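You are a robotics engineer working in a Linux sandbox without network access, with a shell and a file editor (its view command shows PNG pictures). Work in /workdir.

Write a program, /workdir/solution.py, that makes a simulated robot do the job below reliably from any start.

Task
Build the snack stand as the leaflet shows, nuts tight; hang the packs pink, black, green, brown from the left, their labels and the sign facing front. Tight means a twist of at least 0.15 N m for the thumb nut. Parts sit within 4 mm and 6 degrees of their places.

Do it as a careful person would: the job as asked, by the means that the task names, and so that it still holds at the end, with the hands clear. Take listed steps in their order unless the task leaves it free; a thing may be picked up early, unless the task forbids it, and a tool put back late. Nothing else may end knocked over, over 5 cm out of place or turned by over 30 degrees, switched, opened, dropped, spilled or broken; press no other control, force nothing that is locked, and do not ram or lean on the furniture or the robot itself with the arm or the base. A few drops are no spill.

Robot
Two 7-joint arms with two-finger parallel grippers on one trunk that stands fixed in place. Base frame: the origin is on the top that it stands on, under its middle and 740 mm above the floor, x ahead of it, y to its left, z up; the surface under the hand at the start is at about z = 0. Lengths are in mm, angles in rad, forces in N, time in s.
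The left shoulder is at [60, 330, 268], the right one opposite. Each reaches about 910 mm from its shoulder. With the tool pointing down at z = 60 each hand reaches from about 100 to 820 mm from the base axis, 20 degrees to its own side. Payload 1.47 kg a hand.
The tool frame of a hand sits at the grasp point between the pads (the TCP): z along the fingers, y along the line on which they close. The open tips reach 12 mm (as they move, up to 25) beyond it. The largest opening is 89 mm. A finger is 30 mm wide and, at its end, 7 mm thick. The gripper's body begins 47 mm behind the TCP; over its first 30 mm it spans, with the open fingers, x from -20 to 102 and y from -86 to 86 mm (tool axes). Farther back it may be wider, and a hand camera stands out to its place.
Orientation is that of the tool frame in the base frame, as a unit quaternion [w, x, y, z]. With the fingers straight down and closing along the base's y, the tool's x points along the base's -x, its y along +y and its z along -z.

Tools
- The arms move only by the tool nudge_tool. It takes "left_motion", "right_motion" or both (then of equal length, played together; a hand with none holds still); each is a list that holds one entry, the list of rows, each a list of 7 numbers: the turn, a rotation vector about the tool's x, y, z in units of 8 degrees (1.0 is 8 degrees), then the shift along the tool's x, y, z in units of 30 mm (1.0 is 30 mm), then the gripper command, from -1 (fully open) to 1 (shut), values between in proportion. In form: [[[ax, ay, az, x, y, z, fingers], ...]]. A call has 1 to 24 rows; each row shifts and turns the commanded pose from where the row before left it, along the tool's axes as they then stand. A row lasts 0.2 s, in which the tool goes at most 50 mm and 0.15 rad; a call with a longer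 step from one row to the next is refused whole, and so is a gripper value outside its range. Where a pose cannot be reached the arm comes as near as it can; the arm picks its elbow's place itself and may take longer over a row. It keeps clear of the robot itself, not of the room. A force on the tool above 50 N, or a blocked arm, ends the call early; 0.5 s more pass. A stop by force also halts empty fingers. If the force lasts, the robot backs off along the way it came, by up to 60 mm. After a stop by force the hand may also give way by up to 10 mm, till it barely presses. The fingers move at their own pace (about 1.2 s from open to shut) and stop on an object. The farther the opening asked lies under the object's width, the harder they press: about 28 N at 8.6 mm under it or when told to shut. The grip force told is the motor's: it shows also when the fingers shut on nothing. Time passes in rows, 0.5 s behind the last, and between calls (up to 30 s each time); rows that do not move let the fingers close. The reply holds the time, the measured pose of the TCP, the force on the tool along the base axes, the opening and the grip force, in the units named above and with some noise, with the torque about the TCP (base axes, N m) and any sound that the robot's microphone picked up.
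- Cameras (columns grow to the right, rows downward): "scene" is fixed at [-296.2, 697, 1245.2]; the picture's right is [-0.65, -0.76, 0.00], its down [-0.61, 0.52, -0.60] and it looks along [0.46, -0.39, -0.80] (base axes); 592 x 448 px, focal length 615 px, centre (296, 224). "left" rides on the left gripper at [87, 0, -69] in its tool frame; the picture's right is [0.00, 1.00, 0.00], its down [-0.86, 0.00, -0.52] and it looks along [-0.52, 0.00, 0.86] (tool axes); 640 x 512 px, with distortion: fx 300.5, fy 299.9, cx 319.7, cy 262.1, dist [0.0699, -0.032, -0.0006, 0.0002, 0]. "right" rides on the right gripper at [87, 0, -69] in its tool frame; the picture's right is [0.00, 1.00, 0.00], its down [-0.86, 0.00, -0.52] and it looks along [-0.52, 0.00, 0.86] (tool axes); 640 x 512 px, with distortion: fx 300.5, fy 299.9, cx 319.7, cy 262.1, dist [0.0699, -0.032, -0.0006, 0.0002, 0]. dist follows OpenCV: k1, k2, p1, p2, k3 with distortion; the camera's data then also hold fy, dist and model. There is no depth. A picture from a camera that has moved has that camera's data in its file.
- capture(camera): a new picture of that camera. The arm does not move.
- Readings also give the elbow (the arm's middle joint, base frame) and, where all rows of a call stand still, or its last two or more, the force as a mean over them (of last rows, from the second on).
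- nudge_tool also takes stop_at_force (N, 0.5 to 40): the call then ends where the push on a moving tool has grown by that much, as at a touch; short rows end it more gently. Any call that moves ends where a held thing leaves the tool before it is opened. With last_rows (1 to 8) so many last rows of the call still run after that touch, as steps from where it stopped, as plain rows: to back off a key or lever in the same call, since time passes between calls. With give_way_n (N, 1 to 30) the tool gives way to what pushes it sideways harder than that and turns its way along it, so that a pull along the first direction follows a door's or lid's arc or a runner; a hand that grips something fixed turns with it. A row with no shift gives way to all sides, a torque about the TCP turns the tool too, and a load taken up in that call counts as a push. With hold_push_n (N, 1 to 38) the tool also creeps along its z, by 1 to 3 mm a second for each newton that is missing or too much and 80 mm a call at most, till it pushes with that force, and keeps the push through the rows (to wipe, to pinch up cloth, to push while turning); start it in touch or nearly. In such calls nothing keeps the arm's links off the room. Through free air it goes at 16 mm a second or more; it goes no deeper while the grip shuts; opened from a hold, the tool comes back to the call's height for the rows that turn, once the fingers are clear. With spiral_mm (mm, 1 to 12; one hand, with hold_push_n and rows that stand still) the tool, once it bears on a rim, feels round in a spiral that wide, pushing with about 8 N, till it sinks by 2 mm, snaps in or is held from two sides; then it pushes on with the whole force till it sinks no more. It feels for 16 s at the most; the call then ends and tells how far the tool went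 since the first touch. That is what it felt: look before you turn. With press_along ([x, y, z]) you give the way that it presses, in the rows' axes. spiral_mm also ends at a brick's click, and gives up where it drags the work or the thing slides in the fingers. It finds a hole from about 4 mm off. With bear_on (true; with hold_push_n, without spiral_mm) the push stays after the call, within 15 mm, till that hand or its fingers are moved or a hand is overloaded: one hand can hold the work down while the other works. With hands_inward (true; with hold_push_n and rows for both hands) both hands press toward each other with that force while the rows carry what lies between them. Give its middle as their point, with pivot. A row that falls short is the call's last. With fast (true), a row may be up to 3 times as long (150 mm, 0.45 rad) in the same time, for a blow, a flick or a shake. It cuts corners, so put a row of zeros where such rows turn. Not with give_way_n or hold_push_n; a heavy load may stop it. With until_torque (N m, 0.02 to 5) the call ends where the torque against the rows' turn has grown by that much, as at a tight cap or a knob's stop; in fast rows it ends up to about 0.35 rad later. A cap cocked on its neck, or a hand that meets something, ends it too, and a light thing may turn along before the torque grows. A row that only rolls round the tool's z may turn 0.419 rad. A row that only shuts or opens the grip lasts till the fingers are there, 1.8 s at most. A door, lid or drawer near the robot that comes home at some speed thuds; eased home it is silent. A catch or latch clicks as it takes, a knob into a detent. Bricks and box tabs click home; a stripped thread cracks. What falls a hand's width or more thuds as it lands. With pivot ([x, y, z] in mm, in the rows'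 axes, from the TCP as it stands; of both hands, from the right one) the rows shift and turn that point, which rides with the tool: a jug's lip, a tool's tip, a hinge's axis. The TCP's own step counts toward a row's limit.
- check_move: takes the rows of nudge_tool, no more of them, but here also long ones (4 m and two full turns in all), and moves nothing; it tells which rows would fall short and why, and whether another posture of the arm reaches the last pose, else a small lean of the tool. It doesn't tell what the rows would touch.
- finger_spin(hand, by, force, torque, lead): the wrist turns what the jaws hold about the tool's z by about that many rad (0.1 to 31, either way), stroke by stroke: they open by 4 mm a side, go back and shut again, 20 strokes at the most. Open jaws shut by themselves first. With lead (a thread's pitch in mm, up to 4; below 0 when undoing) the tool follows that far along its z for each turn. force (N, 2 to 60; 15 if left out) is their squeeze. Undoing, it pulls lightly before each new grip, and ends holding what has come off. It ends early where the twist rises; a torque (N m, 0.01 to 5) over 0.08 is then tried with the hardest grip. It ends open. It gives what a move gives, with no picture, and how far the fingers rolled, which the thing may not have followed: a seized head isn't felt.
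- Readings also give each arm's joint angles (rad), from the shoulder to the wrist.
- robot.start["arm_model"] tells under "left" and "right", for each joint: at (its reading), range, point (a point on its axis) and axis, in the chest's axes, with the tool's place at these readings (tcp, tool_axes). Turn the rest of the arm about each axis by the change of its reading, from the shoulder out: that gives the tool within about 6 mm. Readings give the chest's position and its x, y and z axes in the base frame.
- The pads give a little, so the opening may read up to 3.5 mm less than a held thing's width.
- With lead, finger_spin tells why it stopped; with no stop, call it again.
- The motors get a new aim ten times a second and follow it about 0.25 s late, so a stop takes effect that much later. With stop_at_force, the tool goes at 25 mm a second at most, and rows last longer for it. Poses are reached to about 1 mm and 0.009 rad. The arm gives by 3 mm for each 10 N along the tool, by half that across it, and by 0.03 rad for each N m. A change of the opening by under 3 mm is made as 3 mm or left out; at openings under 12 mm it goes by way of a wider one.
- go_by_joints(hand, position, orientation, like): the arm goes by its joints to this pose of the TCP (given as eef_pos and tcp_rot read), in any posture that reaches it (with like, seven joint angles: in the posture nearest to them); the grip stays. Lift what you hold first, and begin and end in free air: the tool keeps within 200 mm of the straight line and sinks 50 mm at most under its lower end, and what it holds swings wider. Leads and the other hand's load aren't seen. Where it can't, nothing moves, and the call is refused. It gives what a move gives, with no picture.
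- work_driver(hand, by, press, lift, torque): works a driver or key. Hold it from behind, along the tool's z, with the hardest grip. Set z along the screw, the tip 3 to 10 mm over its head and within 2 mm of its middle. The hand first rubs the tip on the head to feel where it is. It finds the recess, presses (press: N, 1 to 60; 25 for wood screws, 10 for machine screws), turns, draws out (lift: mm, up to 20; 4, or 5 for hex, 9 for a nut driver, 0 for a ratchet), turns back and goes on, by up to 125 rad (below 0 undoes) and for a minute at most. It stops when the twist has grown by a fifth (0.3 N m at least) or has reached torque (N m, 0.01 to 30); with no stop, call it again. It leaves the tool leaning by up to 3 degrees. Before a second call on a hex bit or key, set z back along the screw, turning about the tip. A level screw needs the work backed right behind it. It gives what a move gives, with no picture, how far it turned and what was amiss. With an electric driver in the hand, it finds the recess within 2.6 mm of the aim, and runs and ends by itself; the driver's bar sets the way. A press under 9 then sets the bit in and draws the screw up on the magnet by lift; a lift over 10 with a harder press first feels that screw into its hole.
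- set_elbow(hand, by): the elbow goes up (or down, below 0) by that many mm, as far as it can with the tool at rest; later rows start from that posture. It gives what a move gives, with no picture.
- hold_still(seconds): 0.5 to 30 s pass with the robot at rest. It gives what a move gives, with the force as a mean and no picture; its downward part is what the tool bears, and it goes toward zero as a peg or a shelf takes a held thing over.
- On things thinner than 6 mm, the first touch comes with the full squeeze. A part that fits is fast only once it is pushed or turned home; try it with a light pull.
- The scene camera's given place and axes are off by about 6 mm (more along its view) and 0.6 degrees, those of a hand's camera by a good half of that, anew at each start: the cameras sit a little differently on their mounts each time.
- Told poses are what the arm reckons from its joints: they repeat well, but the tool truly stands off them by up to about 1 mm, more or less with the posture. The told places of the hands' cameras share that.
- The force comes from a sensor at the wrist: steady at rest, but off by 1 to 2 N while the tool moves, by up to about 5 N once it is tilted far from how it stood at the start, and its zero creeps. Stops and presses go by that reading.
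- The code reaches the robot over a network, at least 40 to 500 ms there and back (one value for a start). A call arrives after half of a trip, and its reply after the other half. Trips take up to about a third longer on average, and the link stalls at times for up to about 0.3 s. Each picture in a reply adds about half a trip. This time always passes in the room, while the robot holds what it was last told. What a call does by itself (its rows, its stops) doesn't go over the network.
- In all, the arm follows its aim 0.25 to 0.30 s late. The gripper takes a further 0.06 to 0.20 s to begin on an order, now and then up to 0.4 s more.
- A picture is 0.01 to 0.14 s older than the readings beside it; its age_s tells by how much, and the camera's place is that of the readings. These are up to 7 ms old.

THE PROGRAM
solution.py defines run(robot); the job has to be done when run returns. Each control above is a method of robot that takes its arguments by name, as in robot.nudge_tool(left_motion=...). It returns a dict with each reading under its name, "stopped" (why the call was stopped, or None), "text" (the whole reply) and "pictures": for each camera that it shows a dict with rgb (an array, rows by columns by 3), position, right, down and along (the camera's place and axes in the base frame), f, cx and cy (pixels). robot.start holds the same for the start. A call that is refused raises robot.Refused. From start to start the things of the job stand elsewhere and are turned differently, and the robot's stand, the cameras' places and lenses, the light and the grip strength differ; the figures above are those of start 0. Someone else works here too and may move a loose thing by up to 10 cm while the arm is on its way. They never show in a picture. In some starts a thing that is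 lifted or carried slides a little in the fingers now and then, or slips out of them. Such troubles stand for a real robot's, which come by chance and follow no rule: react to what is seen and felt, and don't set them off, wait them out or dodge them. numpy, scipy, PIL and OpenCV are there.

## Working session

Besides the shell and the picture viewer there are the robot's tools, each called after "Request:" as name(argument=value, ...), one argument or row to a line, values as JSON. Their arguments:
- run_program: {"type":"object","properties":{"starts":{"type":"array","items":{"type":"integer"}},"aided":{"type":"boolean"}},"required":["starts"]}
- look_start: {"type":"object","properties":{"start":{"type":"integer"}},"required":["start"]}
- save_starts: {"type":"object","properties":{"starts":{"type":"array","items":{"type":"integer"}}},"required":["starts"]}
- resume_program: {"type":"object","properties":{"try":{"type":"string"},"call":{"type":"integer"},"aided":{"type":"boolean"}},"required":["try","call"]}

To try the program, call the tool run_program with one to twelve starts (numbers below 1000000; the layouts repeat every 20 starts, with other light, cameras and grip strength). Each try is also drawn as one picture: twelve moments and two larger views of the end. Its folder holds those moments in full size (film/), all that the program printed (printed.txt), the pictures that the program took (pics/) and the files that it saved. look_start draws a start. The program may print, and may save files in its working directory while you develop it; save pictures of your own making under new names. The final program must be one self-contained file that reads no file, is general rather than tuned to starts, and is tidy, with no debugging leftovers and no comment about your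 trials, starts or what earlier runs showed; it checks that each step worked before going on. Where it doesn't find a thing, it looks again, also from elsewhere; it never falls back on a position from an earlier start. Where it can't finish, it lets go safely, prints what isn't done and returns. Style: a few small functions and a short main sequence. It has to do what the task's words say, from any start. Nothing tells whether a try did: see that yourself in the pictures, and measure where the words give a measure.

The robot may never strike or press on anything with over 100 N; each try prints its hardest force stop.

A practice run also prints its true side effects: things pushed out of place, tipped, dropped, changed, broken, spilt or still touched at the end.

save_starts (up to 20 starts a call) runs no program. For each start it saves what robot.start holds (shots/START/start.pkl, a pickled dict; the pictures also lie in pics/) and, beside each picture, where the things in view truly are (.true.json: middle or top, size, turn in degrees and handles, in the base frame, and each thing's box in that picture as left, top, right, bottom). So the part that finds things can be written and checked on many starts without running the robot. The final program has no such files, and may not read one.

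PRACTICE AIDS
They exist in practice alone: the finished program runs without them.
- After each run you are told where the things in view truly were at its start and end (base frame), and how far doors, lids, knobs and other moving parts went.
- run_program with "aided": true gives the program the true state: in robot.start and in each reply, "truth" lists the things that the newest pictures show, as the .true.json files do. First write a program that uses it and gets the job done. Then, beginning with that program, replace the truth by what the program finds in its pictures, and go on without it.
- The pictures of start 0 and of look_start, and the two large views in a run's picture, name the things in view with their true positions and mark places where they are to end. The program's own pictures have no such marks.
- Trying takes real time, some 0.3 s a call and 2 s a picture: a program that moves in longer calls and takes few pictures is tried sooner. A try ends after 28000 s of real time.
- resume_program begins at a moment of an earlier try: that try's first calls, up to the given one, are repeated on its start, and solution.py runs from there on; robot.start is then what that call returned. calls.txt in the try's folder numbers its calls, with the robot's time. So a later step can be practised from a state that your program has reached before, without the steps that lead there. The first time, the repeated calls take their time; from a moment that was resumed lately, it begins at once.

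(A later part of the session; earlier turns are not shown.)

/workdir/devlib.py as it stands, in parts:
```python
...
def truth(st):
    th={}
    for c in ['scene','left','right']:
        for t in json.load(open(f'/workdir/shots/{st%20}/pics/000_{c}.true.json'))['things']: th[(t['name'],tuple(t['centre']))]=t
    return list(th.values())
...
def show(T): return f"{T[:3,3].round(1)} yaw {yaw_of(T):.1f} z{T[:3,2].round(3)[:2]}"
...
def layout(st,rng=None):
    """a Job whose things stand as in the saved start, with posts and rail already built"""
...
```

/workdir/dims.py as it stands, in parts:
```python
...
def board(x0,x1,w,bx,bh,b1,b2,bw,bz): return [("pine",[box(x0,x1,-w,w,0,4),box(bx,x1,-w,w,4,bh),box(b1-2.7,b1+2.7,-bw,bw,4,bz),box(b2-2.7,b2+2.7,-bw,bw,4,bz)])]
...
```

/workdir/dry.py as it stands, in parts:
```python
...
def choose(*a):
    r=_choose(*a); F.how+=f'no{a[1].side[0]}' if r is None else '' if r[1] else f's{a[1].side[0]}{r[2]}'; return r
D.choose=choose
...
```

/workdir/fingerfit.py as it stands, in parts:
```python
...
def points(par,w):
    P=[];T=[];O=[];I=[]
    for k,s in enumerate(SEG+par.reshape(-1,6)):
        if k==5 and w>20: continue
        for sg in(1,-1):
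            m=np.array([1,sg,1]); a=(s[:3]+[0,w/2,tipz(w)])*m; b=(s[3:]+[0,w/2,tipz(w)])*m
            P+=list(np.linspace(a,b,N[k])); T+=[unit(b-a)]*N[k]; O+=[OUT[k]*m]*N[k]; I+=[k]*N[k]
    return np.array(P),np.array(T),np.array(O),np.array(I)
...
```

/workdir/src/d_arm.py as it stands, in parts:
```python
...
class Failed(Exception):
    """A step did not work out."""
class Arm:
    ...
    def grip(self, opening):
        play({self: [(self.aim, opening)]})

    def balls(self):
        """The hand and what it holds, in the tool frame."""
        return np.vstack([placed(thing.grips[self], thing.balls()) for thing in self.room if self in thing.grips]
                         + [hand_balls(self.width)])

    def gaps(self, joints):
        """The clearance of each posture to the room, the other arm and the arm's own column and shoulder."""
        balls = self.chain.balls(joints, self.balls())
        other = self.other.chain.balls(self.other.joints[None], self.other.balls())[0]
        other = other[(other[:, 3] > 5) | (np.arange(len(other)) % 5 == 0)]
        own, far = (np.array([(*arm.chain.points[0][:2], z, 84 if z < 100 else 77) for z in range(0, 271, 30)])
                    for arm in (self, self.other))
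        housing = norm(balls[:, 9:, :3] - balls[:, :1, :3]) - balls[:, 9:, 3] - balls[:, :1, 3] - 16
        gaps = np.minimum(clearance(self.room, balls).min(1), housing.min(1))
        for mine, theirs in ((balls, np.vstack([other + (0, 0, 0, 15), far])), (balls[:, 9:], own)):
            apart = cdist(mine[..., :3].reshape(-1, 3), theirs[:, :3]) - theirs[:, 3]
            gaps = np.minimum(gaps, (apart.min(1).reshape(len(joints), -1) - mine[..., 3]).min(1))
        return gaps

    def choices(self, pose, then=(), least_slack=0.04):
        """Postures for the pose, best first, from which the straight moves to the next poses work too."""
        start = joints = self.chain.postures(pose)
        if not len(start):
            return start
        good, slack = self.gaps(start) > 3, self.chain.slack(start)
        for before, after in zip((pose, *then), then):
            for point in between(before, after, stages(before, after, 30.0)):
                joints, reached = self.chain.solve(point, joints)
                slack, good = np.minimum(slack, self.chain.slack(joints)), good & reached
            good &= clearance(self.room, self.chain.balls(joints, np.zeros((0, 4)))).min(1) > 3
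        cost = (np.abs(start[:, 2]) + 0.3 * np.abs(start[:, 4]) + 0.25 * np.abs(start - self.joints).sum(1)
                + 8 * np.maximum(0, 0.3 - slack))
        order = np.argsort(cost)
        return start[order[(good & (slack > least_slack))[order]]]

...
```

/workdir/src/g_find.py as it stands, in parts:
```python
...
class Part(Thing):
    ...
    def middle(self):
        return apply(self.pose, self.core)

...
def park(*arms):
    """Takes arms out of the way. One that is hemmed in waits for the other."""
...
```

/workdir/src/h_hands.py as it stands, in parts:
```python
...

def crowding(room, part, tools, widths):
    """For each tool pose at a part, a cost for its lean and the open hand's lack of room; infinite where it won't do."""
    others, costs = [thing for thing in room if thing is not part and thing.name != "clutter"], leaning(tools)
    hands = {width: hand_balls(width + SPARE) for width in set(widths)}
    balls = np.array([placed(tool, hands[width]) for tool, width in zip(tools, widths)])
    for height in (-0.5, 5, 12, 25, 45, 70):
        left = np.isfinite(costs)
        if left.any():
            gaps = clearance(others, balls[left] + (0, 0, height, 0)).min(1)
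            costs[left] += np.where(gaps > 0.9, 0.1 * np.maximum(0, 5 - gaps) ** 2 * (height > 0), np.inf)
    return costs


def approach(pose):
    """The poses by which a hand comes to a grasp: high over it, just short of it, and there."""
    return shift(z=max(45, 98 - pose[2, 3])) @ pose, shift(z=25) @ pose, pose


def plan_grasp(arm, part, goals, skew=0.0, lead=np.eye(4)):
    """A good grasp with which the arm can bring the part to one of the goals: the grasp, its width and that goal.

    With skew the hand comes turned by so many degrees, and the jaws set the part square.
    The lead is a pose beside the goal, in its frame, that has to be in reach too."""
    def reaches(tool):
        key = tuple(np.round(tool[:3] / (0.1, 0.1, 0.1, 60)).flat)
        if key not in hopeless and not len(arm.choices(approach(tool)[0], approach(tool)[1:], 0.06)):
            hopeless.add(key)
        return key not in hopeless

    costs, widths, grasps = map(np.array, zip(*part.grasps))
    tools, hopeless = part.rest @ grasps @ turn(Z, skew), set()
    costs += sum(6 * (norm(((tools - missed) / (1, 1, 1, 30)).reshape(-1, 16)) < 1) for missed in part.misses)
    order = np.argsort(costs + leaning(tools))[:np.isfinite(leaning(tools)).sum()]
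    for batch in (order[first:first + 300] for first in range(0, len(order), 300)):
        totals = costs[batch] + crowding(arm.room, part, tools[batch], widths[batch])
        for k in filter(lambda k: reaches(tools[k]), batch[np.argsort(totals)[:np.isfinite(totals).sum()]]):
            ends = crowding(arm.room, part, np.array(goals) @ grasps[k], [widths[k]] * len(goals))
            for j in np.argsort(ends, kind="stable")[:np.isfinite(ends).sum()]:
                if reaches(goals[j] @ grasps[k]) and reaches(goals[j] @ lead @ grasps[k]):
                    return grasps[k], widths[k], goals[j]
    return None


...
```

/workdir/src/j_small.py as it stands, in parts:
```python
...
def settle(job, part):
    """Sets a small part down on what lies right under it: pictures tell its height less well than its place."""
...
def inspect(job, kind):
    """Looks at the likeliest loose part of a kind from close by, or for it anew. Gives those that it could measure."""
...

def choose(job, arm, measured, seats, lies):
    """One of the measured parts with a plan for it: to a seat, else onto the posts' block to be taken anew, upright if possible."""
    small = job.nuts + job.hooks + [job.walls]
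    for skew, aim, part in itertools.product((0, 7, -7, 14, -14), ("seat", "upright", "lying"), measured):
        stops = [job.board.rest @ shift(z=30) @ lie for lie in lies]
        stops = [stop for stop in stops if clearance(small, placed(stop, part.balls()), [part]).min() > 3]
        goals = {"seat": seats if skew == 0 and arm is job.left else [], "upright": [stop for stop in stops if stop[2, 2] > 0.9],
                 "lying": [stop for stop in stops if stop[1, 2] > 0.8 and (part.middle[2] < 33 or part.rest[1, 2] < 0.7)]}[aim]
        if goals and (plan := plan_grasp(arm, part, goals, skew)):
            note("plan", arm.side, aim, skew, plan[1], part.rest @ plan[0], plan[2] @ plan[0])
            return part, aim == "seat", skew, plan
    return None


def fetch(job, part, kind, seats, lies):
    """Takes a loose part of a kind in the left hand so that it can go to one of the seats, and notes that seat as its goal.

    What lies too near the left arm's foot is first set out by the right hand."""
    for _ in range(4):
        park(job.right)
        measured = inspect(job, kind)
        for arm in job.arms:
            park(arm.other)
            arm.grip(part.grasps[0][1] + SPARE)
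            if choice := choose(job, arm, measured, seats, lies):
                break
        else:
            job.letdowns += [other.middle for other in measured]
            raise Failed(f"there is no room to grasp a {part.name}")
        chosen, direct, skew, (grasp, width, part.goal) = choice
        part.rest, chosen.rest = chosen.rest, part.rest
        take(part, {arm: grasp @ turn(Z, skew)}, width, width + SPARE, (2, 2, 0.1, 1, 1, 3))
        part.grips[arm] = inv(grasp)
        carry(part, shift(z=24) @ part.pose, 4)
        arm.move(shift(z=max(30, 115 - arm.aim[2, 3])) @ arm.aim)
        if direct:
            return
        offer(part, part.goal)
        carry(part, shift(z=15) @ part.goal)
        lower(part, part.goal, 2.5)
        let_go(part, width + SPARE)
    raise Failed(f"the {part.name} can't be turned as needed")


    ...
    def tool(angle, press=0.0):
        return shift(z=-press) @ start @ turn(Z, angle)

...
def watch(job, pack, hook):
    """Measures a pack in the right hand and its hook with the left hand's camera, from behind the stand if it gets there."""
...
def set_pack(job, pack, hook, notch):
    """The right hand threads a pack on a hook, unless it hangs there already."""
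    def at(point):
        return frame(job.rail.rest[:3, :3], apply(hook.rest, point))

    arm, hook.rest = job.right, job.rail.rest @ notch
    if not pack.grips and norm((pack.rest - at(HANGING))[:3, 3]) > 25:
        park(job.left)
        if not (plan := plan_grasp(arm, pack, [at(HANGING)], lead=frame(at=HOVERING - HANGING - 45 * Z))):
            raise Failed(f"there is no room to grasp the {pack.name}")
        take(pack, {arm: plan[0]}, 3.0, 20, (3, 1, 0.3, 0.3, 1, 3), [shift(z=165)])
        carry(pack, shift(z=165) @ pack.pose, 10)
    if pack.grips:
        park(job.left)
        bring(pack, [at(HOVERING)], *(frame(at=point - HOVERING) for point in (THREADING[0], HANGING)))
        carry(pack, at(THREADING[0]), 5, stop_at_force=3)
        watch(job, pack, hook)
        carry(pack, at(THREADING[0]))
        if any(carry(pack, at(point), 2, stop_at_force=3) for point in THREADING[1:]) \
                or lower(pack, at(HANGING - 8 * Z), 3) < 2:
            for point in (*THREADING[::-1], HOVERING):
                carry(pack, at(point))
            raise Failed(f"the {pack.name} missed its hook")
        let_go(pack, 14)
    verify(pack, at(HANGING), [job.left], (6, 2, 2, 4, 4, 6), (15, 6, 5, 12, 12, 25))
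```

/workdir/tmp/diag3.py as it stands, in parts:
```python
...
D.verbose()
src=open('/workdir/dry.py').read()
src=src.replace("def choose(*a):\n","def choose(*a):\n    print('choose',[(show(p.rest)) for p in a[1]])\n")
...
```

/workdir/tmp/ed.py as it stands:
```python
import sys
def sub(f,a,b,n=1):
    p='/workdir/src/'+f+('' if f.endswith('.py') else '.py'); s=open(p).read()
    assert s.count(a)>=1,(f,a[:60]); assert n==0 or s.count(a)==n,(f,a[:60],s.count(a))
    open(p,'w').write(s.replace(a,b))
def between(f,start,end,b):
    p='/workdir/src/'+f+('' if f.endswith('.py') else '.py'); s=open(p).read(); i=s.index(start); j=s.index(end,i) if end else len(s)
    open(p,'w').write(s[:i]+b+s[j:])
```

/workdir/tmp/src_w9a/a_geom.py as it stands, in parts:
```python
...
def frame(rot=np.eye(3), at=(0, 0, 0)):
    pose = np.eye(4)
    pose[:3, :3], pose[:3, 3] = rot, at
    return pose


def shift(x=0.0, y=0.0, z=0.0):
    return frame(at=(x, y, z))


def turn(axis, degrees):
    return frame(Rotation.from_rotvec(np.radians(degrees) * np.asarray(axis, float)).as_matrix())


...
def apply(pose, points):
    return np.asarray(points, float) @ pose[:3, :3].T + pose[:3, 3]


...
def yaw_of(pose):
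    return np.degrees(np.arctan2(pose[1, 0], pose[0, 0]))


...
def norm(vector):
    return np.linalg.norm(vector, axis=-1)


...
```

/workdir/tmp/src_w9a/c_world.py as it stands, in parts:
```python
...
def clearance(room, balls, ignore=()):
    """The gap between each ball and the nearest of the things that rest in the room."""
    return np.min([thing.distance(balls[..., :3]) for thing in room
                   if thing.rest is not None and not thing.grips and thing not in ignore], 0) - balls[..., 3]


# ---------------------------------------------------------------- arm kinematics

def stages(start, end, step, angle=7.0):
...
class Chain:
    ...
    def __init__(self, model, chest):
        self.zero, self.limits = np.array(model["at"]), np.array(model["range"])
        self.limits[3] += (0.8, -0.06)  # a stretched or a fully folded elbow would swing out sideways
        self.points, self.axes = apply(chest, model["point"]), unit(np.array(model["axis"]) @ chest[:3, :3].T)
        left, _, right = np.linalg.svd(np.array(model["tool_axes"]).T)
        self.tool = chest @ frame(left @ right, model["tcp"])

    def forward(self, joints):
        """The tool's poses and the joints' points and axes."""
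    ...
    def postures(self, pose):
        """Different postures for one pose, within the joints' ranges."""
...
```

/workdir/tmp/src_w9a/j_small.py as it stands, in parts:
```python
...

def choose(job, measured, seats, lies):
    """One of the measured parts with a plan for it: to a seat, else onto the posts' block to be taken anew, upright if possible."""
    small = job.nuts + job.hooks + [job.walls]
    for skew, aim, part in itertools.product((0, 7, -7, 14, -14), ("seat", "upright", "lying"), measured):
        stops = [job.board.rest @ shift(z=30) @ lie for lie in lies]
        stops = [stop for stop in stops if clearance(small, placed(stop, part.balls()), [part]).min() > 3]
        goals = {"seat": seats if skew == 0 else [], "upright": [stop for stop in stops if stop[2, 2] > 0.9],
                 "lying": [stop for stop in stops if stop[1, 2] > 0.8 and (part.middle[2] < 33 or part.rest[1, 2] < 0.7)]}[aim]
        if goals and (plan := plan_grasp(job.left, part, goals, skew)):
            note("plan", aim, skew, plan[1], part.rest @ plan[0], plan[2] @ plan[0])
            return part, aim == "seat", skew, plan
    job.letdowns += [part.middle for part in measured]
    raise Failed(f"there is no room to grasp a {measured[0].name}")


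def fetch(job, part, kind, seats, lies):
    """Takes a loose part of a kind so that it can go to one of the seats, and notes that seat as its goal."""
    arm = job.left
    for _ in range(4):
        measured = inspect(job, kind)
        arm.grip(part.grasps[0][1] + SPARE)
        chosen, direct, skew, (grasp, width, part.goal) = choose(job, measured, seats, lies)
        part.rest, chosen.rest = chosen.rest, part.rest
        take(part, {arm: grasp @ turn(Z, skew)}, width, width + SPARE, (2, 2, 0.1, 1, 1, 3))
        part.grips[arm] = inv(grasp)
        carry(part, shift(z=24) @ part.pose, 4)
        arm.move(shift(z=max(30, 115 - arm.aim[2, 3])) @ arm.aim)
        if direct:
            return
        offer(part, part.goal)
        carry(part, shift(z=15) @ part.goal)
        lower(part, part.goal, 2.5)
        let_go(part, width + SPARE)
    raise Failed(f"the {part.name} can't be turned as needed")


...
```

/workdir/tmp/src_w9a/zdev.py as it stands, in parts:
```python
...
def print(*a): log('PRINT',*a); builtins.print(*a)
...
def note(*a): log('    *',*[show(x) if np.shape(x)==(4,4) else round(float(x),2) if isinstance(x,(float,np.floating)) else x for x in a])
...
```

```bash
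cd /workdir
cat > tmp/t.py <<'E'
from devlib import *
job=layout(13,np.random.default_rng(1))
for p in job.nuts+job.hooks: settle(job,p)
print([t for t in truth(13) if 'nut' in t['name']])
print('board',show(job.board.rest),[apply(inv(job.board.rest),n.middle).round(1) for n in job.nuts])
nut=min(job.nuts,key=lambda n:norm(n.middle[:2]-(60,330)))
costs,widths,grasps=map(np.array,zip(*nut.grasps))
for skew in(0,7):
  tools=nut.rest@grasps@turn(Z,skew); c=crowding(job.room,nut,tools,widths); ok=np.isfinite(c); print(ok.sum(),len(c))
  seen=set()
  for k in np.argsort(c+costs)[:ok.sum()]:
    T=tools[k]; key=(round(yaw_of(T@DOWN)/10),*np.round(T[:2,2],1))
    if key in seen: continue
    seen.add(key); out=[]
    for a in job.arms:
        a.reading[a.side+'_grip_width']=35.6
        hi=approach(T)[0]; q=a.chain.postures(hi)
        out.append(f"{a.side} n{len(q)} gap {a.gaps(q).max() if len(q) else -99:.0f} ch {len(a.choices(hi,approach(T)[1:],0.06))}")
    if len(seen)<25: print(T[:3,3].round(),round(yaw_of(T@DOWN)),T[:2,2].round(2),*out)
E
./py tmp/t.py | cut -c1-420
```

```text
[{'name': 'thumb nut', 'centre': [159.0, 365.0, 9.0], 'size': [26.0, 26.0, 12.0], 'yaw': -31.0, 'tilt': 13, 'foot_top_z': [-1.0, 19.0]}, {'name': 'thumb nut', 'centre': [188.0, 273.0, 10.0], 'size': [26.0, 26.0, 12.0], 'yaw': 56.0, 'tilt': 0, 'foot_top_z': [4.0, 16.0]}]
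board [412. 325.   0.] yaw 0.0 z[0. 0.] [array([-253.,   40.,   10.]), array([-224.,  -52.,   10.])]
3124 9252
[159. 365.  30.] 100 [-0.  0.] left n0 gap -99 ch 0 right n9 gap -40 ch 0
[159. 365.  30.] 40 [0. 0.] left n0 gap -99 ch 0 right n12 gap -65 ch 0
[159. 365.  30.] 0 [0. 0.] left n0 gap -99 ch 0 right n12 gap -67 ch 0
[159. 365.  30.] 120 [-0.  0.] left n0 gap -99 ch 0 right n13 gap -39 ch 0
[159. 365.  30.] 60 [0. 0.] left n0 gap -99 ch 0 right n10 gap -32 ch 0
[159. 365.  30.] 140 [-0.  0.] left n0 gap -99 ch 0 right n13 gap -24 ch 0
[159. 365.  30.] -160 [-0. -0.] left n0 gap -99 ch 0 right n15 gap -32 ch 0
[159. 365.  30.] 180 [-0.  0.] left n0 gap -99 ch 0 right n15 gap -34 ch 0
[159. 365.  30.] -100 [-0. -0.] left n0 gap -99 ch 0 right n19 gap -25 ch 0
[159. 365.  30.] -140 [-0. -0.] left n0 gap -99 ch 0 right n17 gap -33 ch 0
[159. 365.  30.] -60 [ 0. -0.] left n0 gap -99 ch 0 right n16 gap -39 ch 0
[159. 365.  30.] -80 [ 0. -0.] left n0 gap -99 ch 0 right n18 gap -40 ch 0
[159. 365.  30.] -40 [ 0. -0.] left n0 gap -99 ch 0 right n15 gap -30 ch 0
[159. 365.  30.] -120 [-0. -0.] left n0 gap -99 ch 0 right n18 gap -26 ch 0
[159. 365.  30.] 20 [0. 0.] left n0 gap -99 ch 0 right n12 gap -86 ch 0
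[159. 365.  30.] 80 [0. 0.] left n0 gap -99 ch 0 right n12 gap -30 ch 0
[159. 365.  30.] -20 [ 0. -0.] left n0 gap -99 ch 0 right n14 gap -34 ch 0
[159. 365.  30.] 160 [-0.  0.] left n0 gap -99 ch 0 right n15 gap -26 ch 0
[155. 365.  28.] 180 [ 0.21 -0.  ] left n0 gap -99 ch 0 right n13 gap -53 ch 0
[155. 365.  28.] 0 [0.21 0.  ] left n0 gap -99 ch 0 right n15 gap -64 ch 0
[155. 364.  30.] -160 [0.2  0.07] left n0 gap -99 ch 0 right n14 gap -58 ch 0
[155. 366.  30.] -20 [ 0.2  -0.07] left n0 gap -99 ch 0 right n0 gap -99 ch 0
[155. 364.  30.] 20 [0.2  0.07] left n0 gap -99 ch 0 right n14 gap -88 ch 0
[155. 366.  30.] 160 [ 0.2  -0.07] left n0 gap -99 ch 0 right n0 gap -99 ch 0
3000 9252
[159. 365.  30.] -167 [-0. -0.] left n0 gap -99 ch 0 right n15 gap -34 ch 0
[159. 365.  30.] 113 [-0.  0.] left n0 gap -99 ch 0 right n12 gap -42 ch 0
[159. 365.  30.] 173 [-0.  0.] left n0 gap -99 ch 0 right n15 gap -32 ch 0
[159. 365.  30.] 133 [-0.  0.] left n0 gap -99 ch 0 right n12 gap -30 ch 0
[159. 365.  30.] 93 [-0.  0.] left n0 gap -99 ch 0 right n11 gap -36 ch 0
[159. 365.  30.] 53 [0. 0.] left n0 gap -99 ch 0 right n13 gap -44 ch 0
[159. 365.  30.] -147 [-0. -0.] left n0 gap -99 ch 0 right n17 gap -34 ch 0
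[159. 365.  30.] -7 [0. 0.] left n0 gap -99 ch 0 right n14 gap -55 ch 0
[159. 365.  30.] -87 [ 0. -0.] left n0 gap -99 ch 0 right n19 gap -36 ch 0
[159. 365.  30.] -67 [ 0. -0.] left n0 gap -99 ch 0 right n18 gap -42 ch 0
[159. 365.  30.] -107 [-0. -0.] left n0 gap -99 ch 0 right n19 gap -22 ch 0
[159. 365.  30.] 33 [0. 0.] left n0 gap -99 ch 0 right n12 gap -75 ch 0
[159. 365.  30.] -127 [-0. -0.] left n0 gap -99 ch 0 right n17 gap -29 ch 0
[159. 365.  30.] 73 [0. 0.] left n0 gap -99 ch 0 right n12 gap -29 ch 0
[159. 365.  30.] 13 [0. 0.] left n0 gap -99 ch 0 right n14 gap -84 ch 0
[159. 365.  30.] -47 [ 0. -0.] left n0 gap -99 ch 0 right n16 gap -30 ch 0
[159. 365.  30.] -27 [ 0. -0.] left n0 gap -99 ch 0 right n15 gap -27 ch 0
[159. 365.  30.] 153 [-0.  0.] left n0 gap -99 ch 0 right n14 gap -22 ch 0
[155. 364.  30.] -167 [0.2  0.07] left n0 gap -99 ch 0 right n14 gap -58 ch 0
[155. 365.  30.] 173 [ 0.21 -0.  ] left n0 gap -99 ch 0 right n12 gap -54 ch 0
[155. 365.  30.] -7 [0.21 0.  ] left n0 gap -99 ch 0 right n17 gap -54 ch 0
[155. 366.  30.] -27 [ 0.2  -0.07] left n0 gap -99 ch 0 right n0 gap -99 ch 0
[155. 364.  30.] 13 [0.2  0.07] left n0 gap -99 ch 0 right n17 gap -87 ch 0
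[155. 366.  30.] 153 [ 0.2  -0.07] left n0 gap -99 ch 0 right n0 gap -99 ch 0
```

```bash
cd /workdir; sed -i 's/84 if z < 100 else 77/83 if z < 100 else 77/' src/d_arm.py; python3 - <<'E'
s=open('/workdir/tmp/t.py').read()
s=s.replace("for skew in(0,7):","for skew in(0,):").replace("if key in seen: continue","if key in seen or T[0,2]>-0.25: continue").replace("<25: print","<40: print")
open('/workdir/tmp/t.py','w').write(s)
E
./py tmp/t.py | cut -c1-200 | tail -n +3
```

```text
3124 9252
[158. 365.  31.] 180 [-0.41  0.  ] left n11 gap -8 ch 0 right n0 gap -99 ch 0
[158. 365.  31.] 0 [-0.41  0.  ] left n16 gap -43 ch 0 right n0 gap -99 ch 0
[163. 366.  34.] -160 [-0.38 -0.14] left n18 gap 4 ch 3 right n0 gap -99 ch 0
[162. 368.  34.] -140 [-0.31 -0.26] left n15 gap -4 ch 0 right n0 gap -99 ch 0
[162. 362.  34.] 140 [-0.31  0.26] left n2 gap -9 ch 0 right n16 gap -9 ch 0
[162. 368.  34.] 40 [-0.31 -0.26] left n20 gap -38 ch 0 right n0 gap -99 ch 0
[163. 366.  34.] 20 [-0.38 -0.14] left n17 gap -41 ch 0 right n0 gap -99 ch 0
[162. 362.  34.] -40 [-0.31  0.26] left n2 gap -12 ch 0 right n14 gap -12 ch 0
[163. 364.  34.] -20 [-0.38  0.14] left n9 gap -27 ch 0 right n13 gap -27 ch 0
[163. 364.  34.] 160 [-0.38  0.14] left n9 gap -8 ch 0 right n17 gap -8 ch 0
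[163. 365.  31.] 0 [-0.59  0.  ] left n18 gap -17 ch 0 right n0 gap -99 ch 0
[162. 371.  34.] 60 [-0.29 -0.51] left n19 gap -11 ch 0 right n0 gap -99 ch 0
[165. 367.  34.] 20 [-0.55 -0.2 ] left n14 gap -14 ch 0 right n0 gap -99 ch 0
[165. 367.  34.] -160 [-0.55 -0.2 ] left n14 gap 3 ch 12 right n0 gap -99 ch 0
[164. 369.  34.] 40 [-0.45 -0.38] left n18 gap -14 ch 0 right n0 gap -99 ch 0
[165. 363.  34.] -20 [-0.55  0.2 ] left n21 gap -11 ch 0 right n14 gap -11 ch 0
[162. 359.  34.] -60 [-0.29  0.51] left n6 gap -15 ch 0 right n16 gap -15 ch 0
[164. 361.  34.] -40 [-0.45  0.38] left n18 gap -9 ch 0 right n15 gap -9 ch 0
[162. 371.  34.] -120 [-0.29 -0.51] left n16 gap -9 ch 0 right n0 gap -99 ch 0
[164. 369.  34.] -140 [-0.45 -0.38] left n16 gap -4 ch 0 right n0 gap -99 ch 0
[162. 359.  34.] 120 [-0.29  0.51] left n7 gap -15 ch 0 right n14 gap -15 ch 0
```

```bash
cd /workdir; python3 - <<'E'
import sys; sys.path.insert(0,'/workdir/tmp')
from ed import *
sub('c_world','''# ---------------------------------------------------------------- arm kinematics
''','''def apart(sets, balls):
    """The least gap between each of some sets of balls and the other balls."""
    gaps = (cdist(sets[..., :3].reshape(-1, 3), balls[:, :3]) - balls[:, 3]).min(1)
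    return (gaps.reshape(len(sets), -1) - sets[..., 3]).min(1)


# ---------------------------------------------------------------- arm kinematics
''')
sub('c_world','''        self.tool = chest @ frame(left @ right, model["tcp"])
''','''        self.tool = chest @ frame(left @ right, model["tcp"])
        self.column = np.array([(*self.points[0][:2], z, 84 if z < 100 else 77) for z in range(0, 271, 30)])
''')
between('d_arm','''        own, far = (np.array''','''    def choices(''','''        housing = norm(balls[:, 9:, :3] - balls[:, :1, :3]) - balls[:, 9:, 3] - balls[:, :1, 3] - 16
        return np.min([clearance(self.room, balls).min(1), housing.min(1), apart(balls[:, 9:], self.chain.column),
                       apart(balls, np.vstack([other + (0, 0, 0, 15), self.other.chain.column]))], 0)

''')
sub('h_hands','''def crowding(room, part, tools, widths):''','''def crowding(arm, part, tools, widths):''')
sub('h_hands','''    others, costs = [thing for thing in room if''','''    others, costs = [thing for thing in arm.room if''')
sub('h_hands','''    for height in (-0.5, 5, 12, 25, 45, 70):
''','''    costs[apart(balls, np.vstack([arm.chain.column, arm.other.chain.column])) < 4] = np.inf
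    for height in (-0.5, 5, 12, 25, 45, 70):
''')
sub('h_hands','crowding(arm.room, part','crowding(arm, part',2)
sub('h_hands','''skew=0.0, lead=np.eye(4)):''','''skew=0.0, rise=0.0, lead=np.eye(4)):''')
sub('h_hands','''    The lead is a pose beside the goal, in its frame, that has to be in reach too."""
    def reaches(tool):
        key = tuple(np.round(tool[:3] / (0.1, 0.1, 0.1, 60)).flat)
        if key not in hopeless and not len(arm.choices(approach(tool)[0], approach(tool)[1:], 0.06)):
''','''    The part has to rise by so much as it is taken, and the lead, a pose in the goal's frame, has to be in reach too."""
    def reaches(tool, rise=0.0):
        key, (high, *rest) = tuple(np.round(tool[:3] / (0.1, 0.1, 0.1, 60)).flat), approach(tool)
        if key not in hopeless and not len(arm.choices(high, rest + [shift(z=rise) @ tool], 0.06)):
''')
sub('h_hands','filter(lambda k: reaches(tools[k]), batch','filter(lambda k: reaches(tools[k], rise), batch')
sub('j_small','[at(HANGING)], lead=frame','[at(HANGING)], rise=165, lead=frame')
E
grep -n "crowding(" src/*.py dry.py; ./dryall all | sed -E 's/ slack0.0[4-9]//g; s/5:L\S+ 99 6:L\S+ 99//'
```

```text
src/h_hands.py:33:def crowding(arm, part, tools, widths):
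src/h_hands.py:68:        totals = costs[batch] + crowding(arm, part, tools[batch], widths[batch])
src/h_hands.py:70:            ends = crowding(arm, part, np.array(goals) @ grasps[k], [widths[k]] * len(goals))
0 0:L0 14post 1:L0 8othe 2:L0 2sign 3:L-0 1wall 4:L8 1rail  7:L0 3part 8:L6 2part 9:L9 2part 10:sl0sl0L0 2part 11:L-0 2rail 12:L-10 2rail 13:L-0 2rail 14:L-0 2rail 15:L0 42base 52s
1 0:L-0 14post 1:L-0 31othe 2:L-0 11post 3:L8 -1rail 4:L-0 1part  7:L0 2part 8:L0 2part 9:sl0sl0L0 1part 10:L0 3rail 11:L-0 2rail 12:L-0 2rail 13:L-0 2rail 14:L-0 2rail 15:L0 42base 36s
2 0:L-0 14post 1:L-0 42base 2:L0 2sign 3:L-0 2part 4:L-4 1part  7:L-0 0part 8:L0 3part 9:L0 3part 10:L0 1leaf 11:L-0 2rail 12:L-0 2rail 13:L-0 2rail 14:L-0 2rail 15:L0 42base 31s
3 0:L-0 14post 1:L-0 42base 2:L0 1sign 3:L4 1part 4:L-0 2part  7:L42 2wall 8:L0 3part 9:L0 2part 10:L0 2part 11:L-0 2rail 12:L-0 2rail 13:L-0 2rail 14:L-0 2rail 15:L0 42base 21s
4 0:L0 14post 1:L0 42base 2:L0 2sign 3:L10 1part 4:L-0 2part  7:L-0 2part 8:sl0L-0 2part 9:L13 4rail 10:L0 3part 11:L-0 2rail 12:L-0 2rail 13:L-0 2rail 14:L-0 2rail 15:L0 42base 28s
5 0:L-0 14post 1:L-0 42base 2:L0 2sign 3:L-15 1part 4:L8 1part  7:sl0L45 2part 8:L0 3part 9:sl0L0 2part 10:sl0L0 2part 11:L-0 2rail 12:L-5 2rail 13:L-0 2rail 14:L-0 2rail 15:L0 27side 67s
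6 0:L0 14post 1:L0 42base 2:L0 2sign 3:L4 1part 4:L8 1part  7:L0 2part 8:L0 2part 9:L0 3part 10:L0 2part 11:L-0 2rail 12:L-20 2rail 13:L-0 2rail 14:L-0 2rail 15:L0 42base 18s
7 0:L-0 14post 1:L-0 30othe 2:L0 2sign 3:L24 2part 4:L-24 1rail  7:L0 3part 8:L0 2rail 9:L0 3part 10:L-0 2leaf 11:L-0 2rail 12:L-10 2rail 13:L-0 2rail 14:L-0 2rail 15:L0 35side 20s
8 0:L-0 14post 1:L1 42base 2:L0 2sign 3:L-8 1part 4:L4 1part  7:L0 3part 8:L0 2part 9:L-0 4rail 10:L0 2part 11:L-0 2rail 12:L-0 2rail 13:L-0 2rail 14:L-0 2rail 15:L0 42base 30s
9 0:L0 14post 1:L0 36othe 2:L0 1sign 3:L-15 -2part 4:L4 1part  7:L15 1rail 8:L0 2part 9:L0 2part 10:sl7L40 2part 11:L-0 2rail 12:L-10 2rail 13:L-0 2rail 14:L-0 2rail 15:L0 42base 28s
10 0:L-0 14post 1:L-0 27othe 2:L0 1sign 3:L-0 1part 4:L8 1part  7:L0 2part 8:L0 2part 9:L0 2part 10:L0 2part 11:L-0 2rail 12:L20 2rail 13:L-0 2rail 14:L-0 2rail 15:L0 42base 16s
11 0:L-0 14post 1:L-0 8othe 2:L0 1sign 3:L8 -1rail  7:L-15 2rail 8:L0 3part 9:L0 2part 10:sl0L0 2wall 11:L-0 2rail 12:L-0 2rail 13:L-0 2rail 14:L-0 2rail 15:L0 42base 29s
12 0:L0 14post 1:L0 42base 2:L0 2sign 3:L4 1part 4:L4 1part  7:L0 3part 8:L0 3part 9:L0 3part 10:L0 3part 11:L-0 2rail 12:L-10 2rail 13:L-0 2rail 14:L-0 2rail 15:L0 12side 23s
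13 0:L-0 14post 1:L-0 38othe 2:L0 1sign 3:L8 0rail 4:L8 1part  7:L0 3part 8:L0 3part 9:L-0 2part 10:sl0sl0L-0 2part 11:L-0 2rail 12:L-10 2rail 13:L-0 2rail 14:L-0 2rail 15:L0 26side 36s
14 0:L-0 14post 1:L-0 42base 2:L-0 1sign 3:L8 1part 4:L-8 1part  7:L1 1rail 8:L0 4rail 9:L42 2wall 10:L0 3part 11:L-0 2rail 12:L-0 2rail 13:L-0 1othe 14:L-0 2rail 15:L-0 42base 41s
15 0:L-0 14post 1:L-0 42base 2:L0 1sign 3:L4 1part 4:L4 1part  7:L0 2part 8:L0 4part 9:sl0sl0L0 2part 10:L-0 3rail 11:L-0 2rail 12:L-5 2rail 13:L-0 2rail 14:L-0 2rail 15:L0 42base 36s
16 0:L-0 14post 1:L-0 42base 2:L0 2sign 3:L-0 2part 4:L4 1part  7:L-0 3rail 8:L0 2part 9:L0 2part 10:L0 2part 11:L-0 2rail 12:L-0 2rail 13:L-0 2rail 14:L-0 2rail 15:L0 42base 37s
17 0:L0 14post 1:L0 42base 2:L-0 11post 3:L-0 1part 4:L4 1part  7:L-1 2rail 8:L0 2part 9:L0 2part 10:L0 1leaf 11:L-0 2rail 12:L-0 2rail 13:L-0 2rail 14:L-0 2rail 15:L0 42base 29s
18 0:L0 14post 1:L-1 42base 2:L0 1sign 3:L0 2part 4:L4 1part  7:L-30 1rail 8:L0 2part 9:L0 2part 10:L0 2part 11:L-0 2rail 13:L-0 2rail 14:L-0 2rail 15:L0 42base 22s
19 0:L-0 12wall 1:L-0 42base 2:L0 1sign 3:L12 2part 4:L4 1part  7:L-0 3rail 8:L0 3part 9:L5 1rail 10:L0 3part 11:L-0 2rail 12:L-0 2rail 13:L-0 2rail 14:L-0 2rail 15:L0 7side 26s
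```

```bash
cd /workdir; python3 - <<'E'
import sys; sys.path.insert(0,'/workdir/tmp')
from ed import *
sub('j_small','def choose(job, arm, measured,','def choose(job, measured,')
sub('j_small','seats if skew == 0 and arm is job.left else []','seats if skew == 0 else []')
sub('j_small','plan_grasp(arm, part, goals, skew)','plan_grasp(job.left, part, goals, skew)')
sub('j_small','note("plan", arm.side, aim','note("plan", aim')
sub('j_small','''skew, plan
    return None
''','''skew, plan
    job.letdowns += [part.middle for part in measured]
    raise Failed(f"there is no room to grasp a {measured[0].name}")
''')
between('j_small','''    """Takes a loose part of a kind in the left''','''        part.rest, chosen.rest =''','''    """Takes a loose part of a kind so that it can go to one of the seats, and notes that seat as its goal."""
    arm = job.left
    park(job.right)
    for _ in range(4):
        measured = inspect(job, kind)
        arm.grip(part.grasps[0][1] + SPARE)
        chosen, direct, skew, (grasp, width, part.goal) = choose(job, measured, seats, lies)
''')
s=open('/workdir/dry.py').read()
s=s.replace("F.how+=f'no{a[1].side[0]}' if r is None else '' if r[1] else f's{a[1].side[0]}{r[2]}'","F.how+='' if r[1] else f's{r[2]}'")
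open('/workdir/dry.py','w').write(s)
E
./py dry.py all 13 14 | cut -c1-400; cat exp.py
```

```text
13 0:L-0 14post 1:L-0 38othe 2:L0 1sign 3:L8 0rail slack0.08 4:L8 1part slack0.05 5:L8 99 6:L8 99 7:L0 3part slack0.04 8:L0 3part 9:L-0 2part 10:s0s0L-0 2part 11:L-0 2rail 12:L-10 2rail slack0.04 13:L-0 2rail 14:L-0 2rail 15:L0 26side 38s
14 0:L-0 14post 1:L-0 42base 2:L-0 1sign 3:L8 1part slack0.06 4:L-8 1part slack0.07 5:L-8 99 6:L-8 99 7:L1 1rail slack0.04 8:L0 4rail 9:L42 2wall 10:L0 3part 11:L-0 2rail 12:L-0 2rail slack0.04 13:L-0 1othe 14:L-0 2rail 15:L-0 42base 45s
def run(robot):
    drive(robot)
```

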